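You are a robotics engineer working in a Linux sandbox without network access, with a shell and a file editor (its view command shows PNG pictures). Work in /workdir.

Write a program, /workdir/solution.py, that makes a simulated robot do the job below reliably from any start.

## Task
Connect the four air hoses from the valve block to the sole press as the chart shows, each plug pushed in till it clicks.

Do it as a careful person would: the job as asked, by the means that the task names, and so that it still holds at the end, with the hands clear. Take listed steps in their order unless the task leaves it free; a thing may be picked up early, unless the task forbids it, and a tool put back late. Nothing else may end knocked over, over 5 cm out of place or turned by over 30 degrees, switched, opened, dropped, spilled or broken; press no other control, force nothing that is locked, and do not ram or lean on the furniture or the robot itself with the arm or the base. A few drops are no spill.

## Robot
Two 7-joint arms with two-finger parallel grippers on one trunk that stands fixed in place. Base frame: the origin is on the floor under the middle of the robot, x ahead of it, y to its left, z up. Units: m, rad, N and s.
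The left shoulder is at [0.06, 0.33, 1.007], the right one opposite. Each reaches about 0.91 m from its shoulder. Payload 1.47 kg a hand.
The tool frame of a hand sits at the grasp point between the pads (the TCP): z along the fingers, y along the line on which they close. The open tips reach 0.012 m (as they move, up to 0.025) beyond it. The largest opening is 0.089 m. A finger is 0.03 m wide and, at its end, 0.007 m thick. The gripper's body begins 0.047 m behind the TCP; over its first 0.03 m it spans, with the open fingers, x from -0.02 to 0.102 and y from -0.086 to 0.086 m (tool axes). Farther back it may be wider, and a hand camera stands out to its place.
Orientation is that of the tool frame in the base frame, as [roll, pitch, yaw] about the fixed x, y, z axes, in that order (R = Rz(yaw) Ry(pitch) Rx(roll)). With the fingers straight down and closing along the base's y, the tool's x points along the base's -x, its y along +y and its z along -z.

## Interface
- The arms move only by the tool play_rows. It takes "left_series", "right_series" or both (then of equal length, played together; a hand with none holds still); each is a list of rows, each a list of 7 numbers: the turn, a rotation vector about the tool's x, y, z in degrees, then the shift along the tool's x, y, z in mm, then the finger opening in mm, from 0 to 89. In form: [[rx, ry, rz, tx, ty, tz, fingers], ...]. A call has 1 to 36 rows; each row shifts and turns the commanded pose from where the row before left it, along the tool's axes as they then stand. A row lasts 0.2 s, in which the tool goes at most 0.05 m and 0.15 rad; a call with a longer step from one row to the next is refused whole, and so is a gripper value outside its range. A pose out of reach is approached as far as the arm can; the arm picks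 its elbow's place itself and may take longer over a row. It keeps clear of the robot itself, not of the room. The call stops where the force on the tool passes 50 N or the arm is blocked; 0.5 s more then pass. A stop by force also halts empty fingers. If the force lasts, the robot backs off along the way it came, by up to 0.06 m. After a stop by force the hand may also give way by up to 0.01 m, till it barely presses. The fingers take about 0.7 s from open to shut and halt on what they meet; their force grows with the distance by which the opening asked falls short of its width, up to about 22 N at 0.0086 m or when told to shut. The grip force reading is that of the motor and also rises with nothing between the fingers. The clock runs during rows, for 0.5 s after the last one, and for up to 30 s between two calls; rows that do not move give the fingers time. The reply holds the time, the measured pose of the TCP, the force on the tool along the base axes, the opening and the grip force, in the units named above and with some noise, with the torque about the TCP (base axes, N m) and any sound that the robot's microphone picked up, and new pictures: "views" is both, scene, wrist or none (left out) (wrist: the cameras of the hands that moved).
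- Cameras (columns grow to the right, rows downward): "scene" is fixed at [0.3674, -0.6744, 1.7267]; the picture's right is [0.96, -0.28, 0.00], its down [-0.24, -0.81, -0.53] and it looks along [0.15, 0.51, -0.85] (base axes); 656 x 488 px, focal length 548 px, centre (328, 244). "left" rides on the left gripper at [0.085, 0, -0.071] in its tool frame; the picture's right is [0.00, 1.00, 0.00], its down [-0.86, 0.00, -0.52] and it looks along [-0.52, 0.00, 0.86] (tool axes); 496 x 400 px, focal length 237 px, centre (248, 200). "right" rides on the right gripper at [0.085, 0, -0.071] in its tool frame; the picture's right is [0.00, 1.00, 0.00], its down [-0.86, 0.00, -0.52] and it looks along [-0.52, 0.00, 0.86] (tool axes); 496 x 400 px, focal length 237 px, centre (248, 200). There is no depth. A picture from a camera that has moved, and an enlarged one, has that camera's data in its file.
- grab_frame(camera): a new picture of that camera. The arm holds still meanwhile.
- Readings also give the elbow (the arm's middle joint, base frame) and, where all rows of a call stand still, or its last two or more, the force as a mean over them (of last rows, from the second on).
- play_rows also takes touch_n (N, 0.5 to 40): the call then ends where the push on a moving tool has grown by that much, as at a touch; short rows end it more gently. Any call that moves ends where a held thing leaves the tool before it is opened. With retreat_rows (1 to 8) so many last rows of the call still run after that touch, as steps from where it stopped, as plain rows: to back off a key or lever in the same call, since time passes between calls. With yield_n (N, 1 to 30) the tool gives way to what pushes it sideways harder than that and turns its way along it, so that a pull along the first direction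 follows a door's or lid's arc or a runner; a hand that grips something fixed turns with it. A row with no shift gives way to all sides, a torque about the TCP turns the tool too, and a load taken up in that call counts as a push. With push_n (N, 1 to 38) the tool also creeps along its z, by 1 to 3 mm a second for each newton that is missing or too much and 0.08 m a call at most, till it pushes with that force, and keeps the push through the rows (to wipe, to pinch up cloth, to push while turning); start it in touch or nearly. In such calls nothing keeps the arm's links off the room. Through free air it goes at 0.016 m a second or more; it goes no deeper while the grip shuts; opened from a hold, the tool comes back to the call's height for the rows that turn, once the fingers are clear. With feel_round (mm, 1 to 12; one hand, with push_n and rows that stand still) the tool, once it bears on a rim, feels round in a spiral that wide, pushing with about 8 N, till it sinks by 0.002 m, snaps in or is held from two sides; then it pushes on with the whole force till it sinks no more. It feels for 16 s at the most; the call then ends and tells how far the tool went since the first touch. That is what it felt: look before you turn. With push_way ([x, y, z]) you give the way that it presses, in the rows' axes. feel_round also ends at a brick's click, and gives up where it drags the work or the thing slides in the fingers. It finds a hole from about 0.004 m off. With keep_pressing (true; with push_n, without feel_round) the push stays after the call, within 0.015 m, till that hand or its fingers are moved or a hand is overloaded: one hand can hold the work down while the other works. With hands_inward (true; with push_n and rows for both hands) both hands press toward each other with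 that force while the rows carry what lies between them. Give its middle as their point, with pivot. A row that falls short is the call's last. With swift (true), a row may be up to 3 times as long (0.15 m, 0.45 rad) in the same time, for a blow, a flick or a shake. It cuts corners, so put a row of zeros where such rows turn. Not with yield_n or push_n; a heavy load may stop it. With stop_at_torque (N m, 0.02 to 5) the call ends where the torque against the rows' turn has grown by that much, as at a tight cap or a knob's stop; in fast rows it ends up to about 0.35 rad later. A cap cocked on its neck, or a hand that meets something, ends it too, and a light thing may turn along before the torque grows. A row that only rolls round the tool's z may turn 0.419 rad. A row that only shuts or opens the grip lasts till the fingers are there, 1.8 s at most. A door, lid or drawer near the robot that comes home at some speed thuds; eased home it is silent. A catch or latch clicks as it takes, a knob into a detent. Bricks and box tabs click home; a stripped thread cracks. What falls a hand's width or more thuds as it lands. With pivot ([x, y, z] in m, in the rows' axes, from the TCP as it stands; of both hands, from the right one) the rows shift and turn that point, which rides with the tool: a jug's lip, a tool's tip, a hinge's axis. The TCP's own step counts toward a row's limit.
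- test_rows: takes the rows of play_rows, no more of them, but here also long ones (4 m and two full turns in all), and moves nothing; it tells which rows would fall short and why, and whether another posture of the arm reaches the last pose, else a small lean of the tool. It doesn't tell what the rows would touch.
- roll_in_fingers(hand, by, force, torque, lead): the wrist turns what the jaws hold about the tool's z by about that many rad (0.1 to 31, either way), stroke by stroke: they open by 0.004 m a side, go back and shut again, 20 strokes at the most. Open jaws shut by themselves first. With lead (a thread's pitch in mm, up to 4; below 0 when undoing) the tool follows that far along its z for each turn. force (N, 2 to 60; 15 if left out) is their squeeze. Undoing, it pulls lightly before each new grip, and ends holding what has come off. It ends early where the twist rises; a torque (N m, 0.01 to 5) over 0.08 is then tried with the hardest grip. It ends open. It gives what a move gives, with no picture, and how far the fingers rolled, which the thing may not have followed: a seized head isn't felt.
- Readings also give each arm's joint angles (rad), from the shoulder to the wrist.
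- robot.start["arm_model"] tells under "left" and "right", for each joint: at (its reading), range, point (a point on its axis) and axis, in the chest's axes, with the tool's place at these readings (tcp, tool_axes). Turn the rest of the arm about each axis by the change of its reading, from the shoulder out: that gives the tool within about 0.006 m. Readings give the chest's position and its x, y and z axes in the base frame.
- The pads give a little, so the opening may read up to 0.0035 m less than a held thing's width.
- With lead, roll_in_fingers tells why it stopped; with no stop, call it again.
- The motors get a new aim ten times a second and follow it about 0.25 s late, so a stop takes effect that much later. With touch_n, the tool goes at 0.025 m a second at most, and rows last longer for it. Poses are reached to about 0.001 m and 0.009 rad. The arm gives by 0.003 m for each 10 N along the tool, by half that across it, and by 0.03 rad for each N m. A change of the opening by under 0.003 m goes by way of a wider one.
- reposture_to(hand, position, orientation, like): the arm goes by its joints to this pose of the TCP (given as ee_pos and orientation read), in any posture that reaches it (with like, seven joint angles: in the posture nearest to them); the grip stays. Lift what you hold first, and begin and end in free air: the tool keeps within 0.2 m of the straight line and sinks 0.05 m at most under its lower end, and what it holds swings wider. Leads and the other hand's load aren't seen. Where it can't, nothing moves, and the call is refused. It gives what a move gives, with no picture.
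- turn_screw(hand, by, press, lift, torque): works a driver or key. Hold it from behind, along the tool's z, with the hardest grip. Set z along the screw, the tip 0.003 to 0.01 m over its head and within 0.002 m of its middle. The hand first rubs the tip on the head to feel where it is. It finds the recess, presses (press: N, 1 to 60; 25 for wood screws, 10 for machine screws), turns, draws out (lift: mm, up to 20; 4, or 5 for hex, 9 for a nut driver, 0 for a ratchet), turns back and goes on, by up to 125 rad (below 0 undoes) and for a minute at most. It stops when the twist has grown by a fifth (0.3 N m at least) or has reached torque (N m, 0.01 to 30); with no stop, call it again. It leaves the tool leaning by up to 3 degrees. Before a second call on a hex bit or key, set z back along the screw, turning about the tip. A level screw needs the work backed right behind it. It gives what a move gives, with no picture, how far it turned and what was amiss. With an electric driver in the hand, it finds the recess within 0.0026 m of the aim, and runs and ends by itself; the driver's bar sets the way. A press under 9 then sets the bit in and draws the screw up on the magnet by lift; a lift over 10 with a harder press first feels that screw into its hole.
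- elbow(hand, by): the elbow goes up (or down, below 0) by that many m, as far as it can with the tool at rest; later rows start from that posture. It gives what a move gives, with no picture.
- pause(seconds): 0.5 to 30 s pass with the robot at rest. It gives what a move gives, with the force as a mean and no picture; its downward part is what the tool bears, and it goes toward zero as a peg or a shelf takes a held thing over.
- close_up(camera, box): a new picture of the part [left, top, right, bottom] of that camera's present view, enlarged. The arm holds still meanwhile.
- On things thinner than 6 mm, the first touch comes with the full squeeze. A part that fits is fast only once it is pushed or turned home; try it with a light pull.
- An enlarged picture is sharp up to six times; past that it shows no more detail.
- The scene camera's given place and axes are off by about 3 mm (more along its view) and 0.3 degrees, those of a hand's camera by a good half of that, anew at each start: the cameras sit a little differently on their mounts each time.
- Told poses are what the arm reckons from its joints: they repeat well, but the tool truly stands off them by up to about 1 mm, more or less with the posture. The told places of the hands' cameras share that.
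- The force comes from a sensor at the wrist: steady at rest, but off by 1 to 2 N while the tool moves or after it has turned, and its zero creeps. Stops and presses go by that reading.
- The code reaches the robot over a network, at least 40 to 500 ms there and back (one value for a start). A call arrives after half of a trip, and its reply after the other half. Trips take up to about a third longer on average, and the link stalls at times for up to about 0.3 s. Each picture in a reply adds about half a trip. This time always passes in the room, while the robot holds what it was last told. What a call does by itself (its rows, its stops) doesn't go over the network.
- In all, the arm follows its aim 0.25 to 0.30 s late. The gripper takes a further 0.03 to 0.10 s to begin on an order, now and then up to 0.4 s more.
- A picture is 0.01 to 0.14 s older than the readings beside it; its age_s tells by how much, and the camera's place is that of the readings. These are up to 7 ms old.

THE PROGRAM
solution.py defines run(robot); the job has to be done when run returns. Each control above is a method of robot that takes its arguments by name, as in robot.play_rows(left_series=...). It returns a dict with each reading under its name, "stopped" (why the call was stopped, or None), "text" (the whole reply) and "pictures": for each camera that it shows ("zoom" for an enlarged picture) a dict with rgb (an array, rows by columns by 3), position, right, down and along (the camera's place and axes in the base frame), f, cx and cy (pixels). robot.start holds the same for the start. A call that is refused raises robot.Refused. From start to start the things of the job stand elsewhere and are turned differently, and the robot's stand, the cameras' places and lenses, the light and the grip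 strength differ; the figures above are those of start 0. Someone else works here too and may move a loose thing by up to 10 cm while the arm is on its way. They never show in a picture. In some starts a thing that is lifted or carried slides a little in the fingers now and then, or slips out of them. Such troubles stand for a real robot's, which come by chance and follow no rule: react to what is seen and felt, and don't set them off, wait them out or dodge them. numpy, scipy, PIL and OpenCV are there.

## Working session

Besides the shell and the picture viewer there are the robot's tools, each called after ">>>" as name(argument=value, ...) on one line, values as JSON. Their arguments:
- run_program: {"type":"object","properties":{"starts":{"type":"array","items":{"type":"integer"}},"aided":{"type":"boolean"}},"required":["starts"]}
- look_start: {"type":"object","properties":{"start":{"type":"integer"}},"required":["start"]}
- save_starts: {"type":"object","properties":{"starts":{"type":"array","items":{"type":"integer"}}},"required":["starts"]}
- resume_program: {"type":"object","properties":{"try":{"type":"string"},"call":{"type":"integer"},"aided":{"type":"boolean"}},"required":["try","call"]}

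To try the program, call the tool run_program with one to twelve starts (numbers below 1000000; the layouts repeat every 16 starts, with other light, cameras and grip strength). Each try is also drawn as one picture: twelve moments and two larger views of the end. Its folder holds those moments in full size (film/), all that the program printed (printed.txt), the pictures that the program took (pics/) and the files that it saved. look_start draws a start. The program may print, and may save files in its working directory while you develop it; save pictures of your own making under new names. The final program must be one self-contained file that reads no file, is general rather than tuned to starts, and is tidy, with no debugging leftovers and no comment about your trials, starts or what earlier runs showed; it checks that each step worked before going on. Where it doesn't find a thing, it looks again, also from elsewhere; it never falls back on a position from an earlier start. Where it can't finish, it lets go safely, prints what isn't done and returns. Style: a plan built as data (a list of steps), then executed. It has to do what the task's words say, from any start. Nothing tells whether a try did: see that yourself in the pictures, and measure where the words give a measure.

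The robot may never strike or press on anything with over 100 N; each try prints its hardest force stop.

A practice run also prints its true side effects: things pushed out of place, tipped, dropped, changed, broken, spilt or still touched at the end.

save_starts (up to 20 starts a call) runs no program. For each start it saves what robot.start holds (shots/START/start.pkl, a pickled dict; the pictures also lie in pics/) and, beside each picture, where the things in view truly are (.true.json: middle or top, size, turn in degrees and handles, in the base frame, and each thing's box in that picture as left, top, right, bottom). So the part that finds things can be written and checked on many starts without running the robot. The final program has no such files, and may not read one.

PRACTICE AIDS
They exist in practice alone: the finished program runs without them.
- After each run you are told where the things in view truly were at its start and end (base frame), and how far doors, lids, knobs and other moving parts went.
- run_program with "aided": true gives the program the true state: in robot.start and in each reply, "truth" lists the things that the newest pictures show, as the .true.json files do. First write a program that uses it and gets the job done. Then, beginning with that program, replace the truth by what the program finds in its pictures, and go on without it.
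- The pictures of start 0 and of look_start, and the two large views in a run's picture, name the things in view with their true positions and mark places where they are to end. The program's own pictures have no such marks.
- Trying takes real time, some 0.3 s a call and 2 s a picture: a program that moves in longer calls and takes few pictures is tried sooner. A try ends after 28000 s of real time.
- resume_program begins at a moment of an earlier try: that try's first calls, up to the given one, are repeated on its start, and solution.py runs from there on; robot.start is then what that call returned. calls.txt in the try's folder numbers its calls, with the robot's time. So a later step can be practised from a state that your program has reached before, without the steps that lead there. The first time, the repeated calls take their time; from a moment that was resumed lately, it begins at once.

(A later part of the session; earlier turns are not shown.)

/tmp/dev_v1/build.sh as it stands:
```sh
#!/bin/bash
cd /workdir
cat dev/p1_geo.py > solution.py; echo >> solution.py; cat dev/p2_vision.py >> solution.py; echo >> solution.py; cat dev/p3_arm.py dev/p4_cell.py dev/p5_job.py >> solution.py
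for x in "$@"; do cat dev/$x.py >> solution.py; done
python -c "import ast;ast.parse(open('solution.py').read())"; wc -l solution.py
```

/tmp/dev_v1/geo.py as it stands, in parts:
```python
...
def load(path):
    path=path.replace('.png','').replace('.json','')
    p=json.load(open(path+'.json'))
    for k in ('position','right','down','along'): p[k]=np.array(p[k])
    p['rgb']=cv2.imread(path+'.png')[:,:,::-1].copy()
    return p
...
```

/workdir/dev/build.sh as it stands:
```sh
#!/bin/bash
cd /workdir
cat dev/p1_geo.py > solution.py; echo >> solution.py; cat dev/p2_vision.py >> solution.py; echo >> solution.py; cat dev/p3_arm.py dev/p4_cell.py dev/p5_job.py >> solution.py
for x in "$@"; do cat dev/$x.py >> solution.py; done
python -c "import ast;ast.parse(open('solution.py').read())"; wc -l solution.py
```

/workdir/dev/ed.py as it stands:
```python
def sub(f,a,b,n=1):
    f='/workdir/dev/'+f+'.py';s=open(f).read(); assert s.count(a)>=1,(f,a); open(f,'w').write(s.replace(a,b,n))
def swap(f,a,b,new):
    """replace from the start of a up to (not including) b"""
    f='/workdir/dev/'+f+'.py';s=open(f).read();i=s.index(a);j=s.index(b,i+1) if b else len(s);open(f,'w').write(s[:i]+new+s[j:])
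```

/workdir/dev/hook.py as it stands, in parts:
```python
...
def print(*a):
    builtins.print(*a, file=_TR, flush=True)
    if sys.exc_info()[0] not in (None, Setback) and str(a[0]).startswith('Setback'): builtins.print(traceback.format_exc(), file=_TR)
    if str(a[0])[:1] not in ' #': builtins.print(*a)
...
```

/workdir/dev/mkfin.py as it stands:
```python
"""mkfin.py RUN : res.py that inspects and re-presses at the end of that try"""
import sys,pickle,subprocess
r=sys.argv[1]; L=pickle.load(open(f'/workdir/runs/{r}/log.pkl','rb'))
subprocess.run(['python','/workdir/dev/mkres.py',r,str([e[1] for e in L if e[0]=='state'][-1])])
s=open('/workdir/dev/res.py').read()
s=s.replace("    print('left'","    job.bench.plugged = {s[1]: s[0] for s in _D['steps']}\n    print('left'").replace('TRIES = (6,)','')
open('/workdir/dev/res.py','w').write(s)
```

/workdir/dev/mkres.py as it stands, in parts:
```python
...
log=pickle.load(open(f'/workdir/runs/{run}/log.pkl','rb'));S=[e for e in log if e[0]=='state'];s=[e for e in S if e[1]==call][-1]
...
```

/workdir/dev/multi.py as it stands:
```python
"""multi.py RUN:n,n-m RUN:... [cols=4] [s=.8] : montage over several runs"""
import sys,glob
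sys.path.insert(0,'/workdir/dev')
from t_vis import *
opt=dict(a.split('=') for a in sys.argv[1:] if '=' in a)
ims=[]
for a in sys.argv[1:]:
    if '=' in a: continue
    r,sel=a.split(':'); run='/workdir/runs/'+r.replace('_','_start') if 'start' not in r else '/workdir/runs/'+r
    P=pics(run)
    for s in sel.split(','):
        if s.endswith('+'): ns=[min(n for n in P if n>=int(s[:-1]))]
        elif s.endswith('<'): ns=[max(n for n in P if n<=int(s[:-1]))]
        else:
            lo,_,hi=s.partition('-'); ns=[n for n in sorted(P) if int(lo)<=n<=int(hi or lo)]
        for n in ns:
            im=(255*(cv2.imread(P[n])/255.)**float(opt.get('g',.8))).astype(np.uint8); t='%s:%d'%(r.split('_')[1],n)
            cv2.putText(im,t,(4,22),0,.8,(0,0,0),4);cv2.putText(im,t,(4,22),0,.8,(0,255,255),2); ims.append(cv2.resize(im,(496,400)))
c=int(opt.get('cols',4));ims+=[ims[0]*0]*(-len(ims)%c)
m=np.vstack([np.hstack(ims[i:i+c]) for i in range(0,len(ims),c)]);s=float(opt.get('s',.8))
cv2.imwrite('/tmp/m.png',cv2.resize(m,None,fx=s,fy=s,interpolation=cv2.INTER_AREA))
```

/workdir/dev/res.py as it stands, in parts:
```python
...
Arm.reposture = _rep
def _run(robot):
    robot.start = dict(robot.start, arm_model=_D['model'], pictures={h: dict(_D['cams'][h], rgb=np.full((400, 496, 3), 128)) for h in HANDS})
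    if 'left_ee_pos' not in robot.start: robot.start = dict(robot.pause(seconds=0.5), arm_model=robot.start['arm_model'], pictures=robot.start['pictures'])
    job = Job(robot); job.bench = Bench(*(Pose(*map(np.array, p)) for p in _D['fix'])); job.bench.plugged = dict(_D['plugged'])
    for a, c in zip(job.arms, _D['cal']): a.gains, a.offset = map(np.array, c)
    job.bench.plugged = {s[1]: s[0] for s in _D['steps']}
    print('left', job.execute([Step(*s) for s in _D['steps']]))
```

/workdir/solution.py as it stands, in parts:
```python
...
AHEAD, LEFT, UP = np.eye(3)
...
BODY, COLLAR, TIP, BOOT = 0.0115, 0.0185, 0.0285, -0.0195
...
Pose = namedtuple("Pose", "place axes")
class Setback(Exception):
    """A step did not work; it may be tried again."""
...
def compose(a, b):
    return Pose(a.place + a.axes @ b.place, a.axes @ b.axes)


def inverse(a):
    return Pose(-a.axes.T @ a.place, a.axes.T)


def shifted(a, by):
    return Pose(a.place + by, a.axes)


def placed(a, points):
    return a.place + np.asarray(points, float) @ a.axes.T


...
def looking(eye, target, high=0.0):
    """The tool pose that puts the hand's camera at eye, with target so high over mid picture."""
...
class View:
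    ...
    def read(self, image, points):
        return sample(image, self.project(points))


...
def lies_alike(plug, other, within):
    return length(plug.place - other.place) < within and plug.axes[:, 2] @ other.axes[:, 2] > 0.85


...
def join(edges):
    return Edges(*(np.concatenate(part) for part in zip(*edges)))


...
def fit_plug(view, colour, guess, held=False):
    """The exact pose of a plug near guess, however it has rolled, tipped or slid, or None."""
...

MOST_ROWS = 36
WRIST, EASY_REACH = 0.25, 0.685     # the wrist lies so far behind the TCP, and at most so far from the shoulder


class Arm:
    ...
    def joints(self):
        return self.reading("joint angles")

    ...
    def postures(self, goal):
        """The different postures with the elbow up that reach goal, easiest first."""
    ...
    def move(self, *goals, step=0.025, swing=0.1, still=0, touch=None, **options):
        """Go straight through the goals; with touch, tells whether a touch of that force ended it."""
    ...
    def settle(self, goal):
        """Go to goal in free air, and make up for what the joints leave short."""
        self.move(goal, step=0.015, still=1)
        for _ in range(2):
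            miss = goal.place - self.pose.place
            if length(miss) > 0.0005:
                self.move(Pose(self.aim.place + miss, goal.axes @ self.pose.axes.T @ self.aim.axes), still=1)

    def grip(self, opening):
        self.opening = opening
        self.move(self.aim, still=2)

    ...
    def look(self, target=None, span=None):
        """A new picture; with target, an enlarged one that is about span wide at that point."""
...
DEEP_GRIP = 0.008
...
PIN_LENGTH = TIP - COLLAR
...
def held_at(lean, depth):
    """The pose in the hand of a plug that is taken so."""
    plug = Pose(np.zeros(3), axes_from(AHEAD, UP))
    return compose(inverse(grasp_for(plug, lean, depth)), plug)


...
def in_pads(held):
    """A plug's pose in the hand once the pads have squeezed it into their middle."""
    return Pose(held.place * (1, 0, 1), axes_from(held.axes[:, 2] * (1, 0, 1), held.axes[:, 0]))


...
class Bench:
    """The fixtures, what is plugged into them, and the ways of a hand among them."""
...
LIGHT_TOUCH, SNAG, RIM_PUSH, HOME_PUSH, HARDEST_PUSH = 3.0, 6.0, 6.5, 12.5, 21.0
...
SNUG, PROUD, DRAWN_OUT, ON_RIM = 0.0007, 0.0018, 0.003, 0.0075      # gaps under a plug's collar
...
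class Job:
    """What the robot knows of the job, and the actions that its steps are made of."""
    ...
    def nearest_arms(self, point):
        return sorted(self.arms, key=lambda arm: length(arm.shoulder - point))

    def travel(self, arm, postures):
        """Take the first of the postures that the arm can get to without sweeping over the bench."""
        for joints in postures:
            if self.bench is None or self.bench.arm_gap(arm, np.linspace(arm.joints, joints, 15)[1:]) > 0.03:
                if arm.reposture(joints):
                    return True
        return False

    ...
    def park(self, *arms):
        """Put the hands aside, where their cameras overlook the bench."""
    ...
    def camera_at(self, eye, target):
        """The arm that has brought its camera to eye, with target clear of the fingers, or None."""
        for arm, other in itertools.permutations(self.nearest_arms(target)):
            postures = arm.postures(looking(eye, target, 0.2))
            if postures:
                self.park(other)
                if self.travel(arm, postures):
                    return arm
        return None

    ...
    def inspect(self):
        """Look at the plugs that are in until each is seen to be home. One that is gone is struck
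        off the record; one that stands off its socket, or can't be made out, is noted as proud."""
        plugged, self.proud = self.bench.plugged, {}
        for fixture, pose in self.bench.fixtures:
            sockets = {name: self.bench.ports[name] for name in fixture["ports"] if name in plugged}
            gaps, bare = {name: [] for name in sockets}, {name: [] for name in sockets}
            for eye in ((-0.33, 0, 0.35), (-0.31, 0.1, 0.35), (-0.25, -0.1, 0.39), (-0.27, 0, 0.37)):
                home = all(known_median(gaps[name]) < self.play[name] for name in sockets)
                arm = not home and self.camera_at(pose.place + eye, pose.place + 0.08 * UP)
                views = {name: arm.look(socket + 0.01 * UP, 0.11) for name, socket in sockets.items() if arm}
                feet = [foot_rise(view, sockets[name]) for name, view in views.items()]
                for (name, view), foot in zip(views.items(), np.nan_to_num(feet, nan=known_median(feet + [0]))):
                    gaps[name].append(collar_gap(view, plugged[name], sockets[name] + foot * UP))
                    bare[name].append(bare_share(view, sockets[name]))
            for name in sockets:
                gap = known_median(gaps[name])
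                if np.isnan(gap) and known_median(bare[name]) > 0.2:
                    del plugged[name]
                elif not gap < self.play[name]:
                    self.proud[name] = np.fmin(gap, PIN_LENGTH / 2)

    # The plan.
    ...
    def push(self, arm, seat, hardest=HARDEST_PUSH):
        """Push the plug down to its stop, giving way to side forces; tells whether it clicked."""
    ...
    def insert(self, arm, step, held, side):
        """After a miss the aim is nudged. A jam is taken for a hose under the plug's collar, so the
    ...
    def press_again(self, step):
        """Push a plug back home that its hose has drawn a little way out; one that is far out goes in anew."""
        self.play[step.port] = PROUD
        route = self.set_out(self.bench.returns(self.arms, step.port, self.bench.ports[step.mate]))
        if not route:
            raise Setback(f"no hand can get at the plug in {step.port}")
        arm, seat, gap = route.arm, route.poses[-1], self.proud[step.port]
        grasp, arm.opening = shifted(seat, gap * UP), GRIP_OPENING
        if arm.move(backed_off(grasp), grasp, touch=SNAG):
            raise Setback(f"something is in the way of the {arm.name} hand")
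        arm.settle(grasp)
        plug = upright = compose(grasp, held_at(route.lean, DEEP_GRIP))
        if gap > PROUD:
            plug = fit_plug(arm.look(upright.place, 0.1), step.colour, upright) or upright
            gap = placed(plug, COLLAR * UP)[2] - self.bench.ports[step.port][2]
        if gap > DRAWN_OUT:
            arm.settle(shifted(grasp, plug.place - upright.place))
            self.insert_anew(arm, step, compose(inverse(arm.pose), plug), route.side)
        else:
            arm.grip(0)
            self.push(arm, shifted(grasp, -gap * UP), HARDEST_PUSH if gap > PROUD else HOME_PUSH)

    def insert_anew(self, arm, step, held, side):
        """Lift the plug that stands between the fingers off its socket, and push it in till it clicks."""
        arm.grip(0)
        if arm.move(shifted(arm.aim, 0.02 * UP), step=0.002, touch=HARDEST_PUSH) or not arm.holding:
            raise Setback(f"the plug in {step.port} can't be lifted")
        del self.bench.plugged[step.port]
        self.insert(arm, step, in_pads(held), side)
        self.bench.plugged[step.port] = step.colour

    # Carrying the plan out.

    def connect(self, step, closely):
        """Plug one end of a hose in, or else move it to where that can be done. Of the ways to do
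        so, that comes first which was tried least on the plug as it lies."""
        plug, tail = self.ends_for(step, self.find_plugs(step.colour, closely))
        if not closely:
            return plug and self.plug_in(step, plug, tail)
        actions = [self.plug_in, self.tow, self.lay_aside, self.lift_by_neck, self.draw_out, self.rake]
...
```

```bash
cd /workdir && python - <<'E'
import sys; sys.path.insert(0,'dev')
from ed import *
f='p5_job'
sub(f,'''        plugged, self.proud = self.bench.plugged, {}
''','''        plugged = self.bench.plugged
        self.proud = dict.fromkeys(plugged, PIN_LENGTH / 2)
''')
sub(f,'''                    del plugged[name]
                elif not gap < self.play[name]:
                    self.proud[name] = np.fmin(gap, PIN_LENGTH / 2)
''','''                    del plugged[name], self.proud[name]
                elif gap < self.play[name]:
                    del self.proud[name]
                elif gap < self.proud[name]:
                    self.proud[name] = gap
''')
sub(f,'''            for eye in ((-0.33, 0, 0.35), (-0.31, 0.1, 0.35), (-0.25, -0.1, 0.39), (-0.27, 0, 0.37)):
''','''            for eye in ((-0.33, 0, 0.35), (-0.31, 0.1, 0.35), (-0.25, -0.1, 0.39), (-0.27, 0, 0.37),
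                        (-0.22, -0.2, 0.37), (-0.22, 0.2, 0.37)):
''')
sub(f,'''            postures = arm.postures(looking(eye, target, 0.2))
            if postures:
                self.park(other)
                if self.travel(arm, postures):
                    return arm
''','''            postures = [joints for joints in arm.postures(looking(eye, target, 0.2)) if joints[3] < TIGHT_ELBOW]
            if postures:
                self.park(other)
                with contextlib.suppress(Setback):
                    if self.travel(arm, postures):
                        return arm
''')
sub('p3_arm','''MOST_ROWS = 36
''','''MOST_ROWS = 36
TIGHT_ELBOW = 2.8                   # folded further, the arm comes near its own base
''')
swap(f,'''        plug = upright = compose(grasp''','''    # Carrying the plan out.''','''        upright = compose(grasp, held_at(route.lean, DEEP_GRIP))
        plug = gap > PROUD and fit_plug(arm.look(upright.place, 0.1), step.colour, upright)
        seen = plug and lies_alike(plug, upright, 0.015)
        if seen:
            gap = placed(plug, COLLAR * UP)[2] - self.bench.ports[step.port][2]
            grasp = shifted(grasp, plug.place - upright.place)
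            arm.settle(grasp)
        arm.grip(0)
        if not arm.holding:
            del self.bench.plugged[step.port]
        elif seen and gap > DRAWN_OUT:
            self.insert_anew(arm, step, in_pads(compose(inverse(grasp), plug)), route.side)
        else:
            self.push(arm, shifted(grasp, -gap * UP), HARDEST_PUSH if gap > PROUD else HOME_PUSH)

    def insert_anew(self, arm, step, held, side):
        """Lift a plug that has worked loose off its socket, and push it in till it clicks."""
        if arm.move(shifted(arm.aim, 0.02 * UP), step=0.002, touch=HARDEST_PUSH) or not arm.holding:
            raise Setback(f"the plug in {step.port} can't be lifted")
        del self.bench.plugged[step.port]
        self.insert(arm, step, held, side)
        self.bench.plugged[step.port] = step.colour

''')
E
bash dev/build.sh > /dev/null; cat > /tmp/eyes2.py <<'E'
import pickle,sys,glob
exec(open('/workdir/solution.py').read())
class R: start=pickle.load(open('/workdir/shots/0/start.pkl','rb'))
job=Job(R)
lay={}
for f in sorted(glob.glob('/workdir/runs/0[3-6]*/log.pkl')):
    try: S=[e for e in pickle.load(open(f,'rb')) if e[0]=='state']
    except Exception: continue
    if S: lay[tuple((np.round(S[0][2][0][0][:2]/.05)*.05).round(2))]=S[0][2]
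def show(eye,t):
    return ''.join(a.name[0]+('%.1f'%min(j[3] for j in ps) if (ps:=a.postures(looking(eye,t,.2))) else ' - ') for a in job.nearest_arms(t))
for k in sorted(lay):
    b=Bench(*(Pose(*p) for p in lay[k])); out=[]
    for y in (b.ports['1'][1]-.21,b.ports['3'][1]-.23):
        m=np.r_[b.strip.place[0]+.12,y,b.level+.03]; out.append(show(m+(-.21,0,.42),m))
    v=lay[k][0][0]
    out+=['|']+[show(v+e,v+.06*UP) for e in [(-0.09, 0, 0.41), (-0.19, 0.05, 0.4)]]
    out+=['|']+[show(s+(-.1,0,.44),s) for s in [placed(b.strip,(0,y,0)) for y in (0,.35,-.35)]]
    print(np.round(v[:2],2),*out)
for p in ((.3,.33),(.35,.33),(.4,.33),(.35,.45),(.35,.2)):
    s=np.r_[p,.777]; print(p,[show(s+e,s) for e in ((-0.05, 0, 0.33), (-0.18, 0.03, 0.31), (0.04, -0.04, 0.34))])
E
python /tmp/eyes2.py; python dev/mkfin.py 064_start7011; sed -i 's/^def _run(robot):/TRIES = (3, 6, 9)\ndef _run(robot):/' dev/res.py; bash dev/build.sh hook res
```

```text
[0.55 0.26] l2.3r1.3 l1.9r1.9 | l2.2r1.1 l2.7r1.0 | l2.0r1.4 l2.3r -  r2.4l1.2
[0.55 0.31] l2.4r0.7 l2.1r1.7 | l2.2r -  l3.1r -  | l2.1r1.1 l2.2r -  r2.3l1.5
[0.6  0.11] r1.9l1.8 r2.2l1.9 | l1.8r1.7 l2.4r0.8 | r1.9l1.4 l2.3r1.0 r2.2l - 
[0.6  0.16] l1.9r1.7 r2.1l1.4 | l1.9r1.5 l2.4r1.6 | r1.7l1.6 l2.3r -  r2.3l - 
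[0.6  0.22] l2.1r1.5 r2.0l1.7 | l1.9r1.3 l2.5r1.3 | l1.7r1.5 l2.3r -  r2.3l0.4
[0.6  0.26] l2.2r1.9 l1.9r1.8 | l2.0r0.9 l2.6r0.9 | l1.9r1.3 l2.2r -  r2.3l1.1
[0.61 0.32] l2.3r1.7 l2.0r1.6 | l2.0r -  l3.0r -  | l2.0r0.9 l2.1r -  r2.2l1.4
[0.65 0.12] r1.8l1.7 r2.1l0.9 | l1.6r1.6 l2.2r1.7 | r1.8l2.0 l2.2r0.9 r2.1l - 
[0.65 0.17] l1.8r1.6 r2.0l1.3 | l1.7r1.4 l2.3r1.5 | r1.6l1.4 l2.2r -  r2.2l - 
[0.65 0.21] l1.9r1.4 r1.8l1.6 | l1.8r1.1 l2.4r1.2 | l1.6r1.4 l2.2r -  r2.2l - 
[0.65 0.26] l2.1r1.0 l1.7r1.7 | l1.8r0.5 l2.5r0.8 | l1.8r1.9 l2.1r -  r2.2l1.0
[0.65 0.31] l2.2r1.6 l1.9r1.5 | l2.5r -  l2.8r -  | l1.9r0.6 l2.0r -  r2.1l1.3
(0.3, 0.33) ['l2.7r1.0', 'l2.9r0.6', 'l2.4r1.2']
(0.35, 0.33) ['l2.7r0.9', 'l3.0r0.7', 'l2.2r1.1']
(0.4, 0.33) ['l2.6r0.9', 'l3.1r0.8', 'l2.1r0.9']
(0.35, 0.45) ['l2.5r - ', 'l2.8r - ', 'l2.2r - ']
(0.35, 0.2) ['l2.5r1.7', 'l2.9r1.7', 'l2.0r1.8']
1885 solution.py
```

>>> resume_program(try="066_start7011", call=608)

```text
start 7011: the program ran to its end; ended at 1530 s after 171 calls; force stops 0; side effects: none; picture: runs/069_start7011/film.png
truly, at the start (base frame, m): green air hose middle [0.5, 0.262, 0.747]; green hose plug middle [0.458, 0.513, 0.747], turned 1.0 degrees; green hose plug middle [0.411, 0.11, 0.747], turned 83.0 degrees; red air hose middle [0.567, 0.292, 0.743]; red hose plug middle [0.566, 0.49, 0.747], turned -147.0 degrees; red hose plug middle [0.567, 0.094, 0.747], turned -146.0 degrees; blue air hose middle [0.479, 0.117, 0.743]; blue hose plug middle [0.509, 0.412, 0.748], turned -102.0 degrees; blue hose plug middle [0.455, -0.18, 0.747], turned 175.0 degrees; yellow air hose middle [0.574, 0.025, 0.743]; yellow hose plug middle [0.579, 0.233, 0.747], turned -148.0 degrees; yellow hose plug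 middle [0.569, -0.183, 0.747], turned -157.0 degrees
truly, at the end (base frame, m): green air hose middle [0.698, 0.173, 0.851]; green hose plug middle [0.654, 0.389, 0.81], turned 89.0 degrees; green hose plug middle [0.799, -0.039, 0.827], turned -44.0 degrees; red air hose middle [0.654, 0.232, 0.847]; red hose plug middle [0.654, 0.34, 0.81], turned -41.0 degrees; red hose plug middle [0.71, 0.133, 0.826], turned 171.0 degrees; blue air hose middle [0.643, 0.043, 0.826]; blue hose plug middle [0.654, 0.289, 0.81], turned -41.0 degrees; blue hose plug middle [0.714, -0.182, 0.827], turned -128.0 degrees; yellow air hose middle [0.614, 0.068, 0.842]; yellow hose plug middle [0.654, 0.237, 0.811], turned -102.0 degrees; yellow hose plug middle [0.62, -0.04, 0.827], turned 29.0 degrees
Setback: the fingers have no good hold of the yellow plug.
left []
calls 167 clock 1530.2 real 344
```

```bash
cd /workdir && grep -v "supports\|collar_gap \(green\|red\|blue\)\|aim-pose" runs/069_start7011/trace.txt | cut -c1-170; python dev/multi.py 069_7011:30-100 cols=5 s=.6
```

```text
   #0 REFUSED reposture_to it found no way there; nothing moved
   #0 REFUSED reposture_to it found no way there; nothing moved
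  #5 t=1222 collar_gap yellow -> 0.0007
  #11 t=1230 collar_gap yellow -> -0.0002
  #16 t=1234 collar_gap yellow -> nan
  #21 t=1236 collar_gap yellow -> nan
  #26 t=1242 collar_gap yellow -> nan
  #31 t=1247 collar_gap yellow -> nan
  #36 t=1250 collar_gap yellow -> nan
  #41 t=1254 collar_gap yellow -> nan
  #41 t=1254 inspect -> None
#42 t=1258 STEP ('yellow', 'OUTER', '4')
  #43 t=1258 find_plugs yellow -> [P([ 0.5727 -0.0426  0.7485] z=[-0.766 -0.643  0.   ] room 1.000)]
  #43 t=1258 best_routes -> []
  #43 t=1258 plug_in -> False
#43 t=1258 STEP ('yellow', 'OUTER', '4')
  #46 t=1262 measure_plug yellow -> P([ 0.5672 -0.0372  0.7544] z=[-0.907  0.42   0.026] room 1.000)
  #47 t=1265 find_plugs yellow -> [P([ 0.5672 -0.0372  0.7544] z=[-0.907  0.42   0.026] room 1.000)]
  #47 t=1265 best_routes -> []
  #47 t=1265 plug_in -> False
  #47 t=1265 tow -> False
  #47 t=1265 rests -> [P([0.5208 0.0093 0.7486] z=[-0.172 -0.985 -0.   ]), P([ 0.5208 -0.0107  0.7486] z=[-0.159 -0.987 -0.   ]), P([0.5008 0.0293 0.7486] z=[-0.215 -0.97
  #47 t=1265 removals -> [R(right c-0.6 l-88 s0), R(left c-0.6 l-88 s0), R(left c-0.4 l-70 s0), R(right c-0.3 l-70 s0)]
  #50 t=1272 measure_plug yellow -> P([ 0.5687 -0.0374  0.752 ] z=[-0.903  0.43  -0.009] room 1.000)
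  #52 t=1274 measure_plug yellow -> P([ 0.5687 -0.037   0.7497] z=[-0.86   0.505  0.074] room 1.000)
   #57 play_rows stopped in row 15 (right hand): the force on the tool changed by as much as was asked; the commanded pose now lies on the row's line, as far along as the
   #59 grip right 0 [ 0.5641 -0.0373  0.7675] w 0.016 21.9 q [0.5  0.65 0.02 1.73 0.04 0.78 1.02]
   #61 play_rows stopped in row 25 (right hand): the force on the tool changed by as much as was asked; the commanded pose now lies on the row's line, as far along as the
  #61 t=1301 lay_down -> None
  #61 t=1301 lay_aside -> True
   #62 grip right 0.024 [0.5208 0.0084 0.7685] w 0.0243 0.8 q [ 0.33  0.62  0.33  1.83 -0.26  0.71 -0.61]
   #63 play_rows None HEARD thud []
#65 t=1318 STEP ('yellow', 'OUTER', '4')
  #68 t=1322 measure_plug yellow -> P([ 0.5661 -0.0413  0.7529] z=[-1.     0.031 -0.002] room 1.000)
  #69 t=1325 find_plugs yellow -> [P([ 0.5661 -0.0413  0.7529] z=[-1.     0.031 -0.002] room 1.000)]
  #69 t=1325 rests -> [P([0.5108 0.0093 0.7486] z=[-0.185 -0.983 -0.   ]), P([ 0.5208 -0.0107  0.7486] z=[-0.159 -0.987 -0.   ]), P([0.4808 0.0293 0.7486] z=[-0.241 -0.97
  #69 t=1325 removals -> []
  #69 t=1325 lay_aside -> False
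  #76 t=1335 rests -> [P([0.5407 0.1293 0.7486] z=[-0.297 -0.955 -0.   ]), P([0.5307 0.1293 0.7486] z=[-0.321 -0.947 -0.   ]), P([0.5307 0.1493 0.7486] z=[-0.383 -0.924 -
  #76 t=1335 removals -> [R(left c-1.1 l88 s0), R(left c-1.1 l-88 s0), R(right c-1.0 l-88 s0), R(left c-0.9 l-70 s0)]
   #84 grip left 0 [0.5749 0.0786 0.8279] w 0.0034 21.5 q [ 0.42  0.5   0.02  1.77  0.03  0.87 -1.74]
  #86 t=1373 lay_down -> None
  #86 t=1373 draw_out -> True
   #87 grip left 0.024 [0.5423 0.1317 0.7661] w 0.0236 0.0 q [ 0.41  0.48 -0.03  2.04  0.08  0.63 -1.55]
#90 t=1390 STEP ('yellow', 'OUTER', '4')
  #94 t=1393 measure_plug yellow -> P([0.5308 0.1018 0.7515] z=[-0.982  0.186  0.033] room 1.000)
  #95 t=1396 find_plugs yellow -> [P([0.5308 0.1018 0.7515] z=[-0.982  0.186  0.033] room 1.000)]
  #95 t=1396 best_routes -> [R(left c3.9 l53 s190)]
  #98 t=1402 measure_plug yellow -> P([0.5324 0.102  0.7499] z=[-0.983  0.182  0.007] room 1.000)
  #100 t=1404 measure_plug yellow -> P([0.5308 0.0984 0.7516] z=[-0.981  0.19   0.045] room 1.000)
   #105 play_rows stopped in row 12 (left hand): the force on the tool changed by as much as was asked; the commanded pose now lies on the row's line, as far along as the
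   #106 play_rows stopped in row 5 (left hand): the force on the tool changed by as much as was asked; the commanded pose now lies on the row's line, as far along as the 
   #107 play_rows stopped in row 4 (left hand): the force on the tool changed by as much as was asked; the commanded pose now lies on the row's line, as far along as the 
   #109 grip left 0 [0.5322 0.0979 0.7794] w 0.0099 21.1 q [ 0.36  1.06  0.07  1.    0.08  1.77 -2.94]
Setback: the fingers have no good hold of the yellow plug.
   #110 grip left 0.024 [0.5324 0.0978 0.7793] w 0.0236 0.1 q [ 0.36  1.05  0.07  1.    0.08  1.76 -2.94]
   #111 play_rows None  ['left hand out of reach, approached as far as the arm can: row 4 (row 4: the arm is stretched; short by 0.014 m and 0.0 rad)']
#115 t=1438 STEP ('yellow', 'OUTER', '4')
  #118 t=1441 measure_plug yellow -> P([0.5509 0.0917 0.7509] z=[-0.709  0.705 -0.   ] room 1.000)
  #119 t=1444 find_plugs yellow -> [P([0.5509 0.0917 0.7509] z=[-0.709  0.705 -0.   ] room 1.000)]
  #119 t=1444 best_routes -> [R(right c1.6 l45 s170), R(right c2.1 l45 s180)]
  #122 t=1450 measure_plug yellow -> P([0.5518 0.0915 0.753 ] z=[-0.702  0.713 -0.011] room 1.000)
  #124 t=1452 measure_plug yellow -> P([0.552  0.0924 0.7498] z=[-0.703  0.711 -0.016] room 1.000)
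   #127 play_rows stopped in row 16 (right hand): the force on the tool changed by as much as was asked; the commanded pose now lies on the row's line, as far along as th
   #129 grip right 0 [0.5549 0.0901 0.7704] w 0.0141 21.4 q [ 0.4   1.09  0.13  1.06  0.64  1.32 -2.14]
  #130 t=1461 measure_held -> P([-0.0116  0.0001  0.0173] z=[0.695 0.017 0.718])
  #134 t=1473 measure_held -> P([-0.0128 -0.0002  0.0183] z=[0.72  0.009 0.694])
     socket [ 0.6206 -0.04    0.8131] 0.5
  #136 t=1475 measure_held -> P([-0.0129  0.0005  0.0182] z=[0.717 0.008 0.698])
     socket [ 0.6203 -0.0399  0.8133] 0.61
  #136 t=1475 line_up -> [[ 0.6203 -0.0399  0.8133], P([-0.0129  0.0005  0.0182] z=[0.717 0.008 0.698])]
   #147 play_rows None HEARD snap []
  #149 t=1492 push -> True
  #149 t=1492 push_home -> home
  #149 t=1492 plug_in -> True
   #150 grip right 0.024 [ 0.5989 -0.0392  0.8358] w 0.0236 0.1 q [ 1.24  0.6  -0.84  2.03 -1.42  0.01 -1.08]
   #151 play_rows stopped in row 5 (right hand): the force on the tool changed by as much as was asked; the commanded pose now lies on the row's line, as far along as the
   #155 REFUSED reposture_to it found no way there; nothing moved
   #155 REFUSED reposture_to it found no way there; nothing moved
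  #160 t=1516 collar_gap yellow -> 0.0005
  #166 t=1525 collar_gap yellow -> -0.0001
  #166 t=1525 inspect -> None
left []
calls 167 clock 1530.2 real 344
```

View /tmp/m.png

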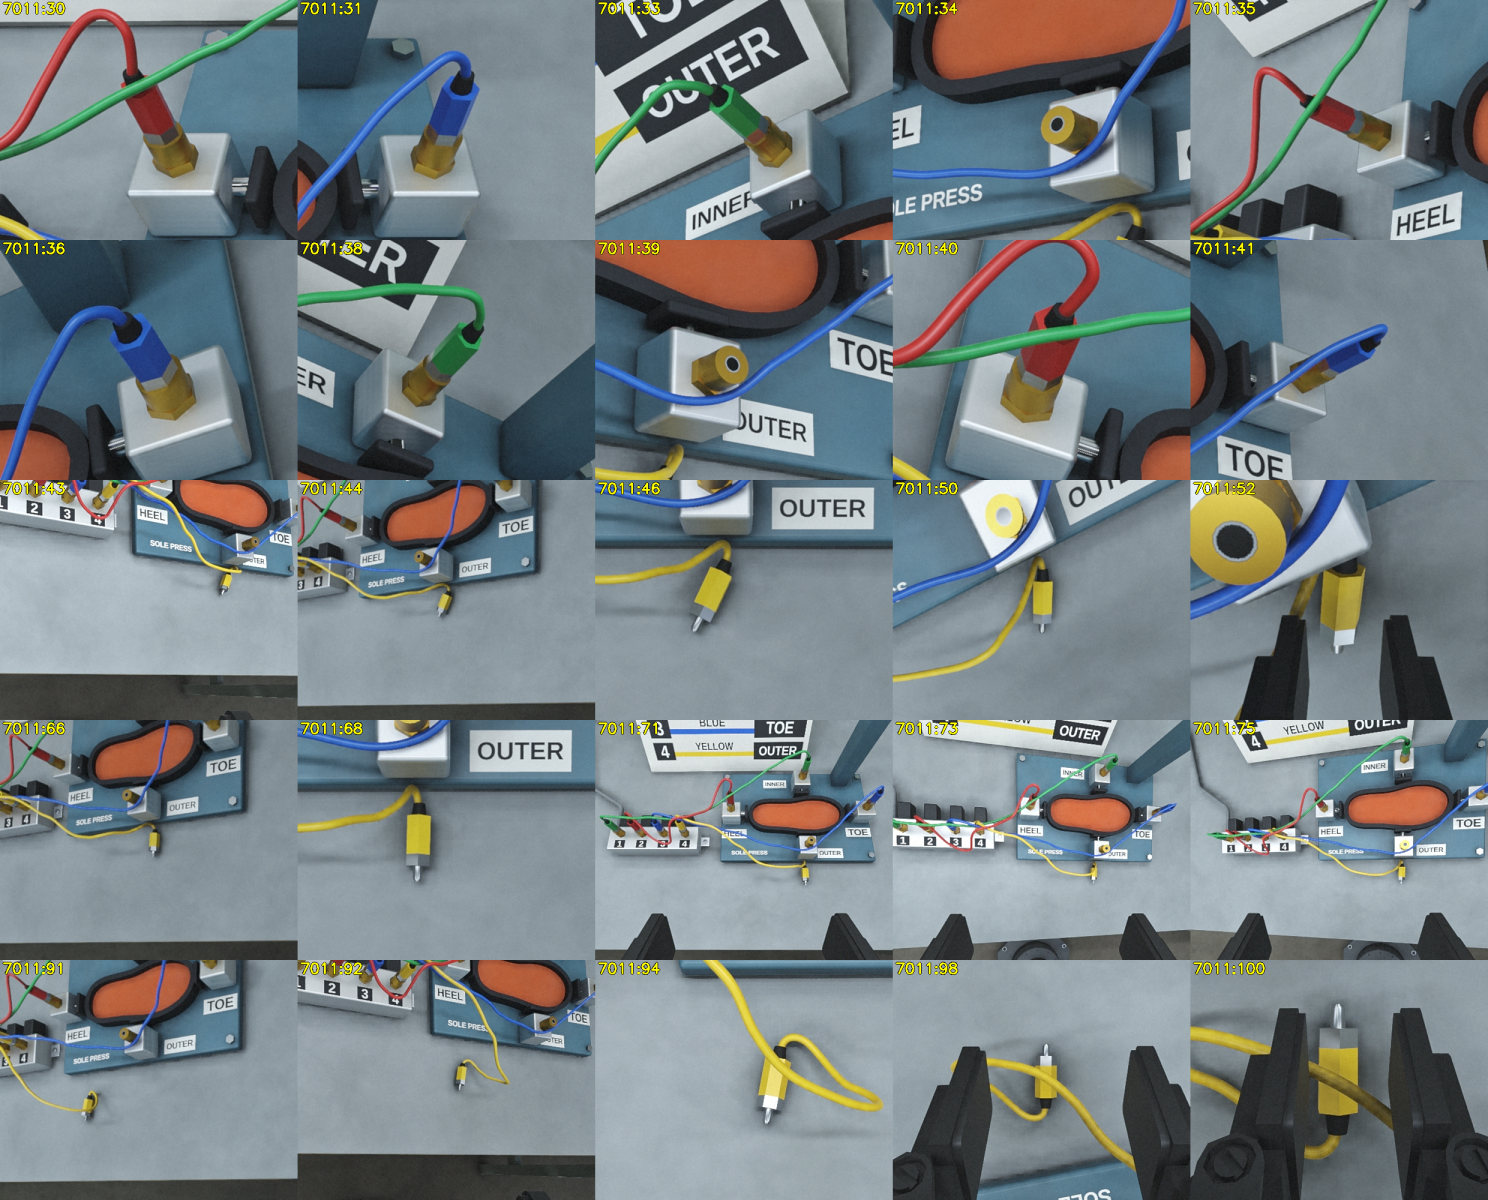

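```bash
cd /workdir && bash dev/build.sh && grep -c "DEV HOOK\|_D = " solution.py; mkdir -p dev/v070 && cp dev/p[1-5]*.py solution.py dev/v070/ && md5sum solution.py && awk 'length>118' solution.py
```

```text
1789 solution.py
0
63955739cd88e59d82c5b8668ca2c1bc  solution.py
```

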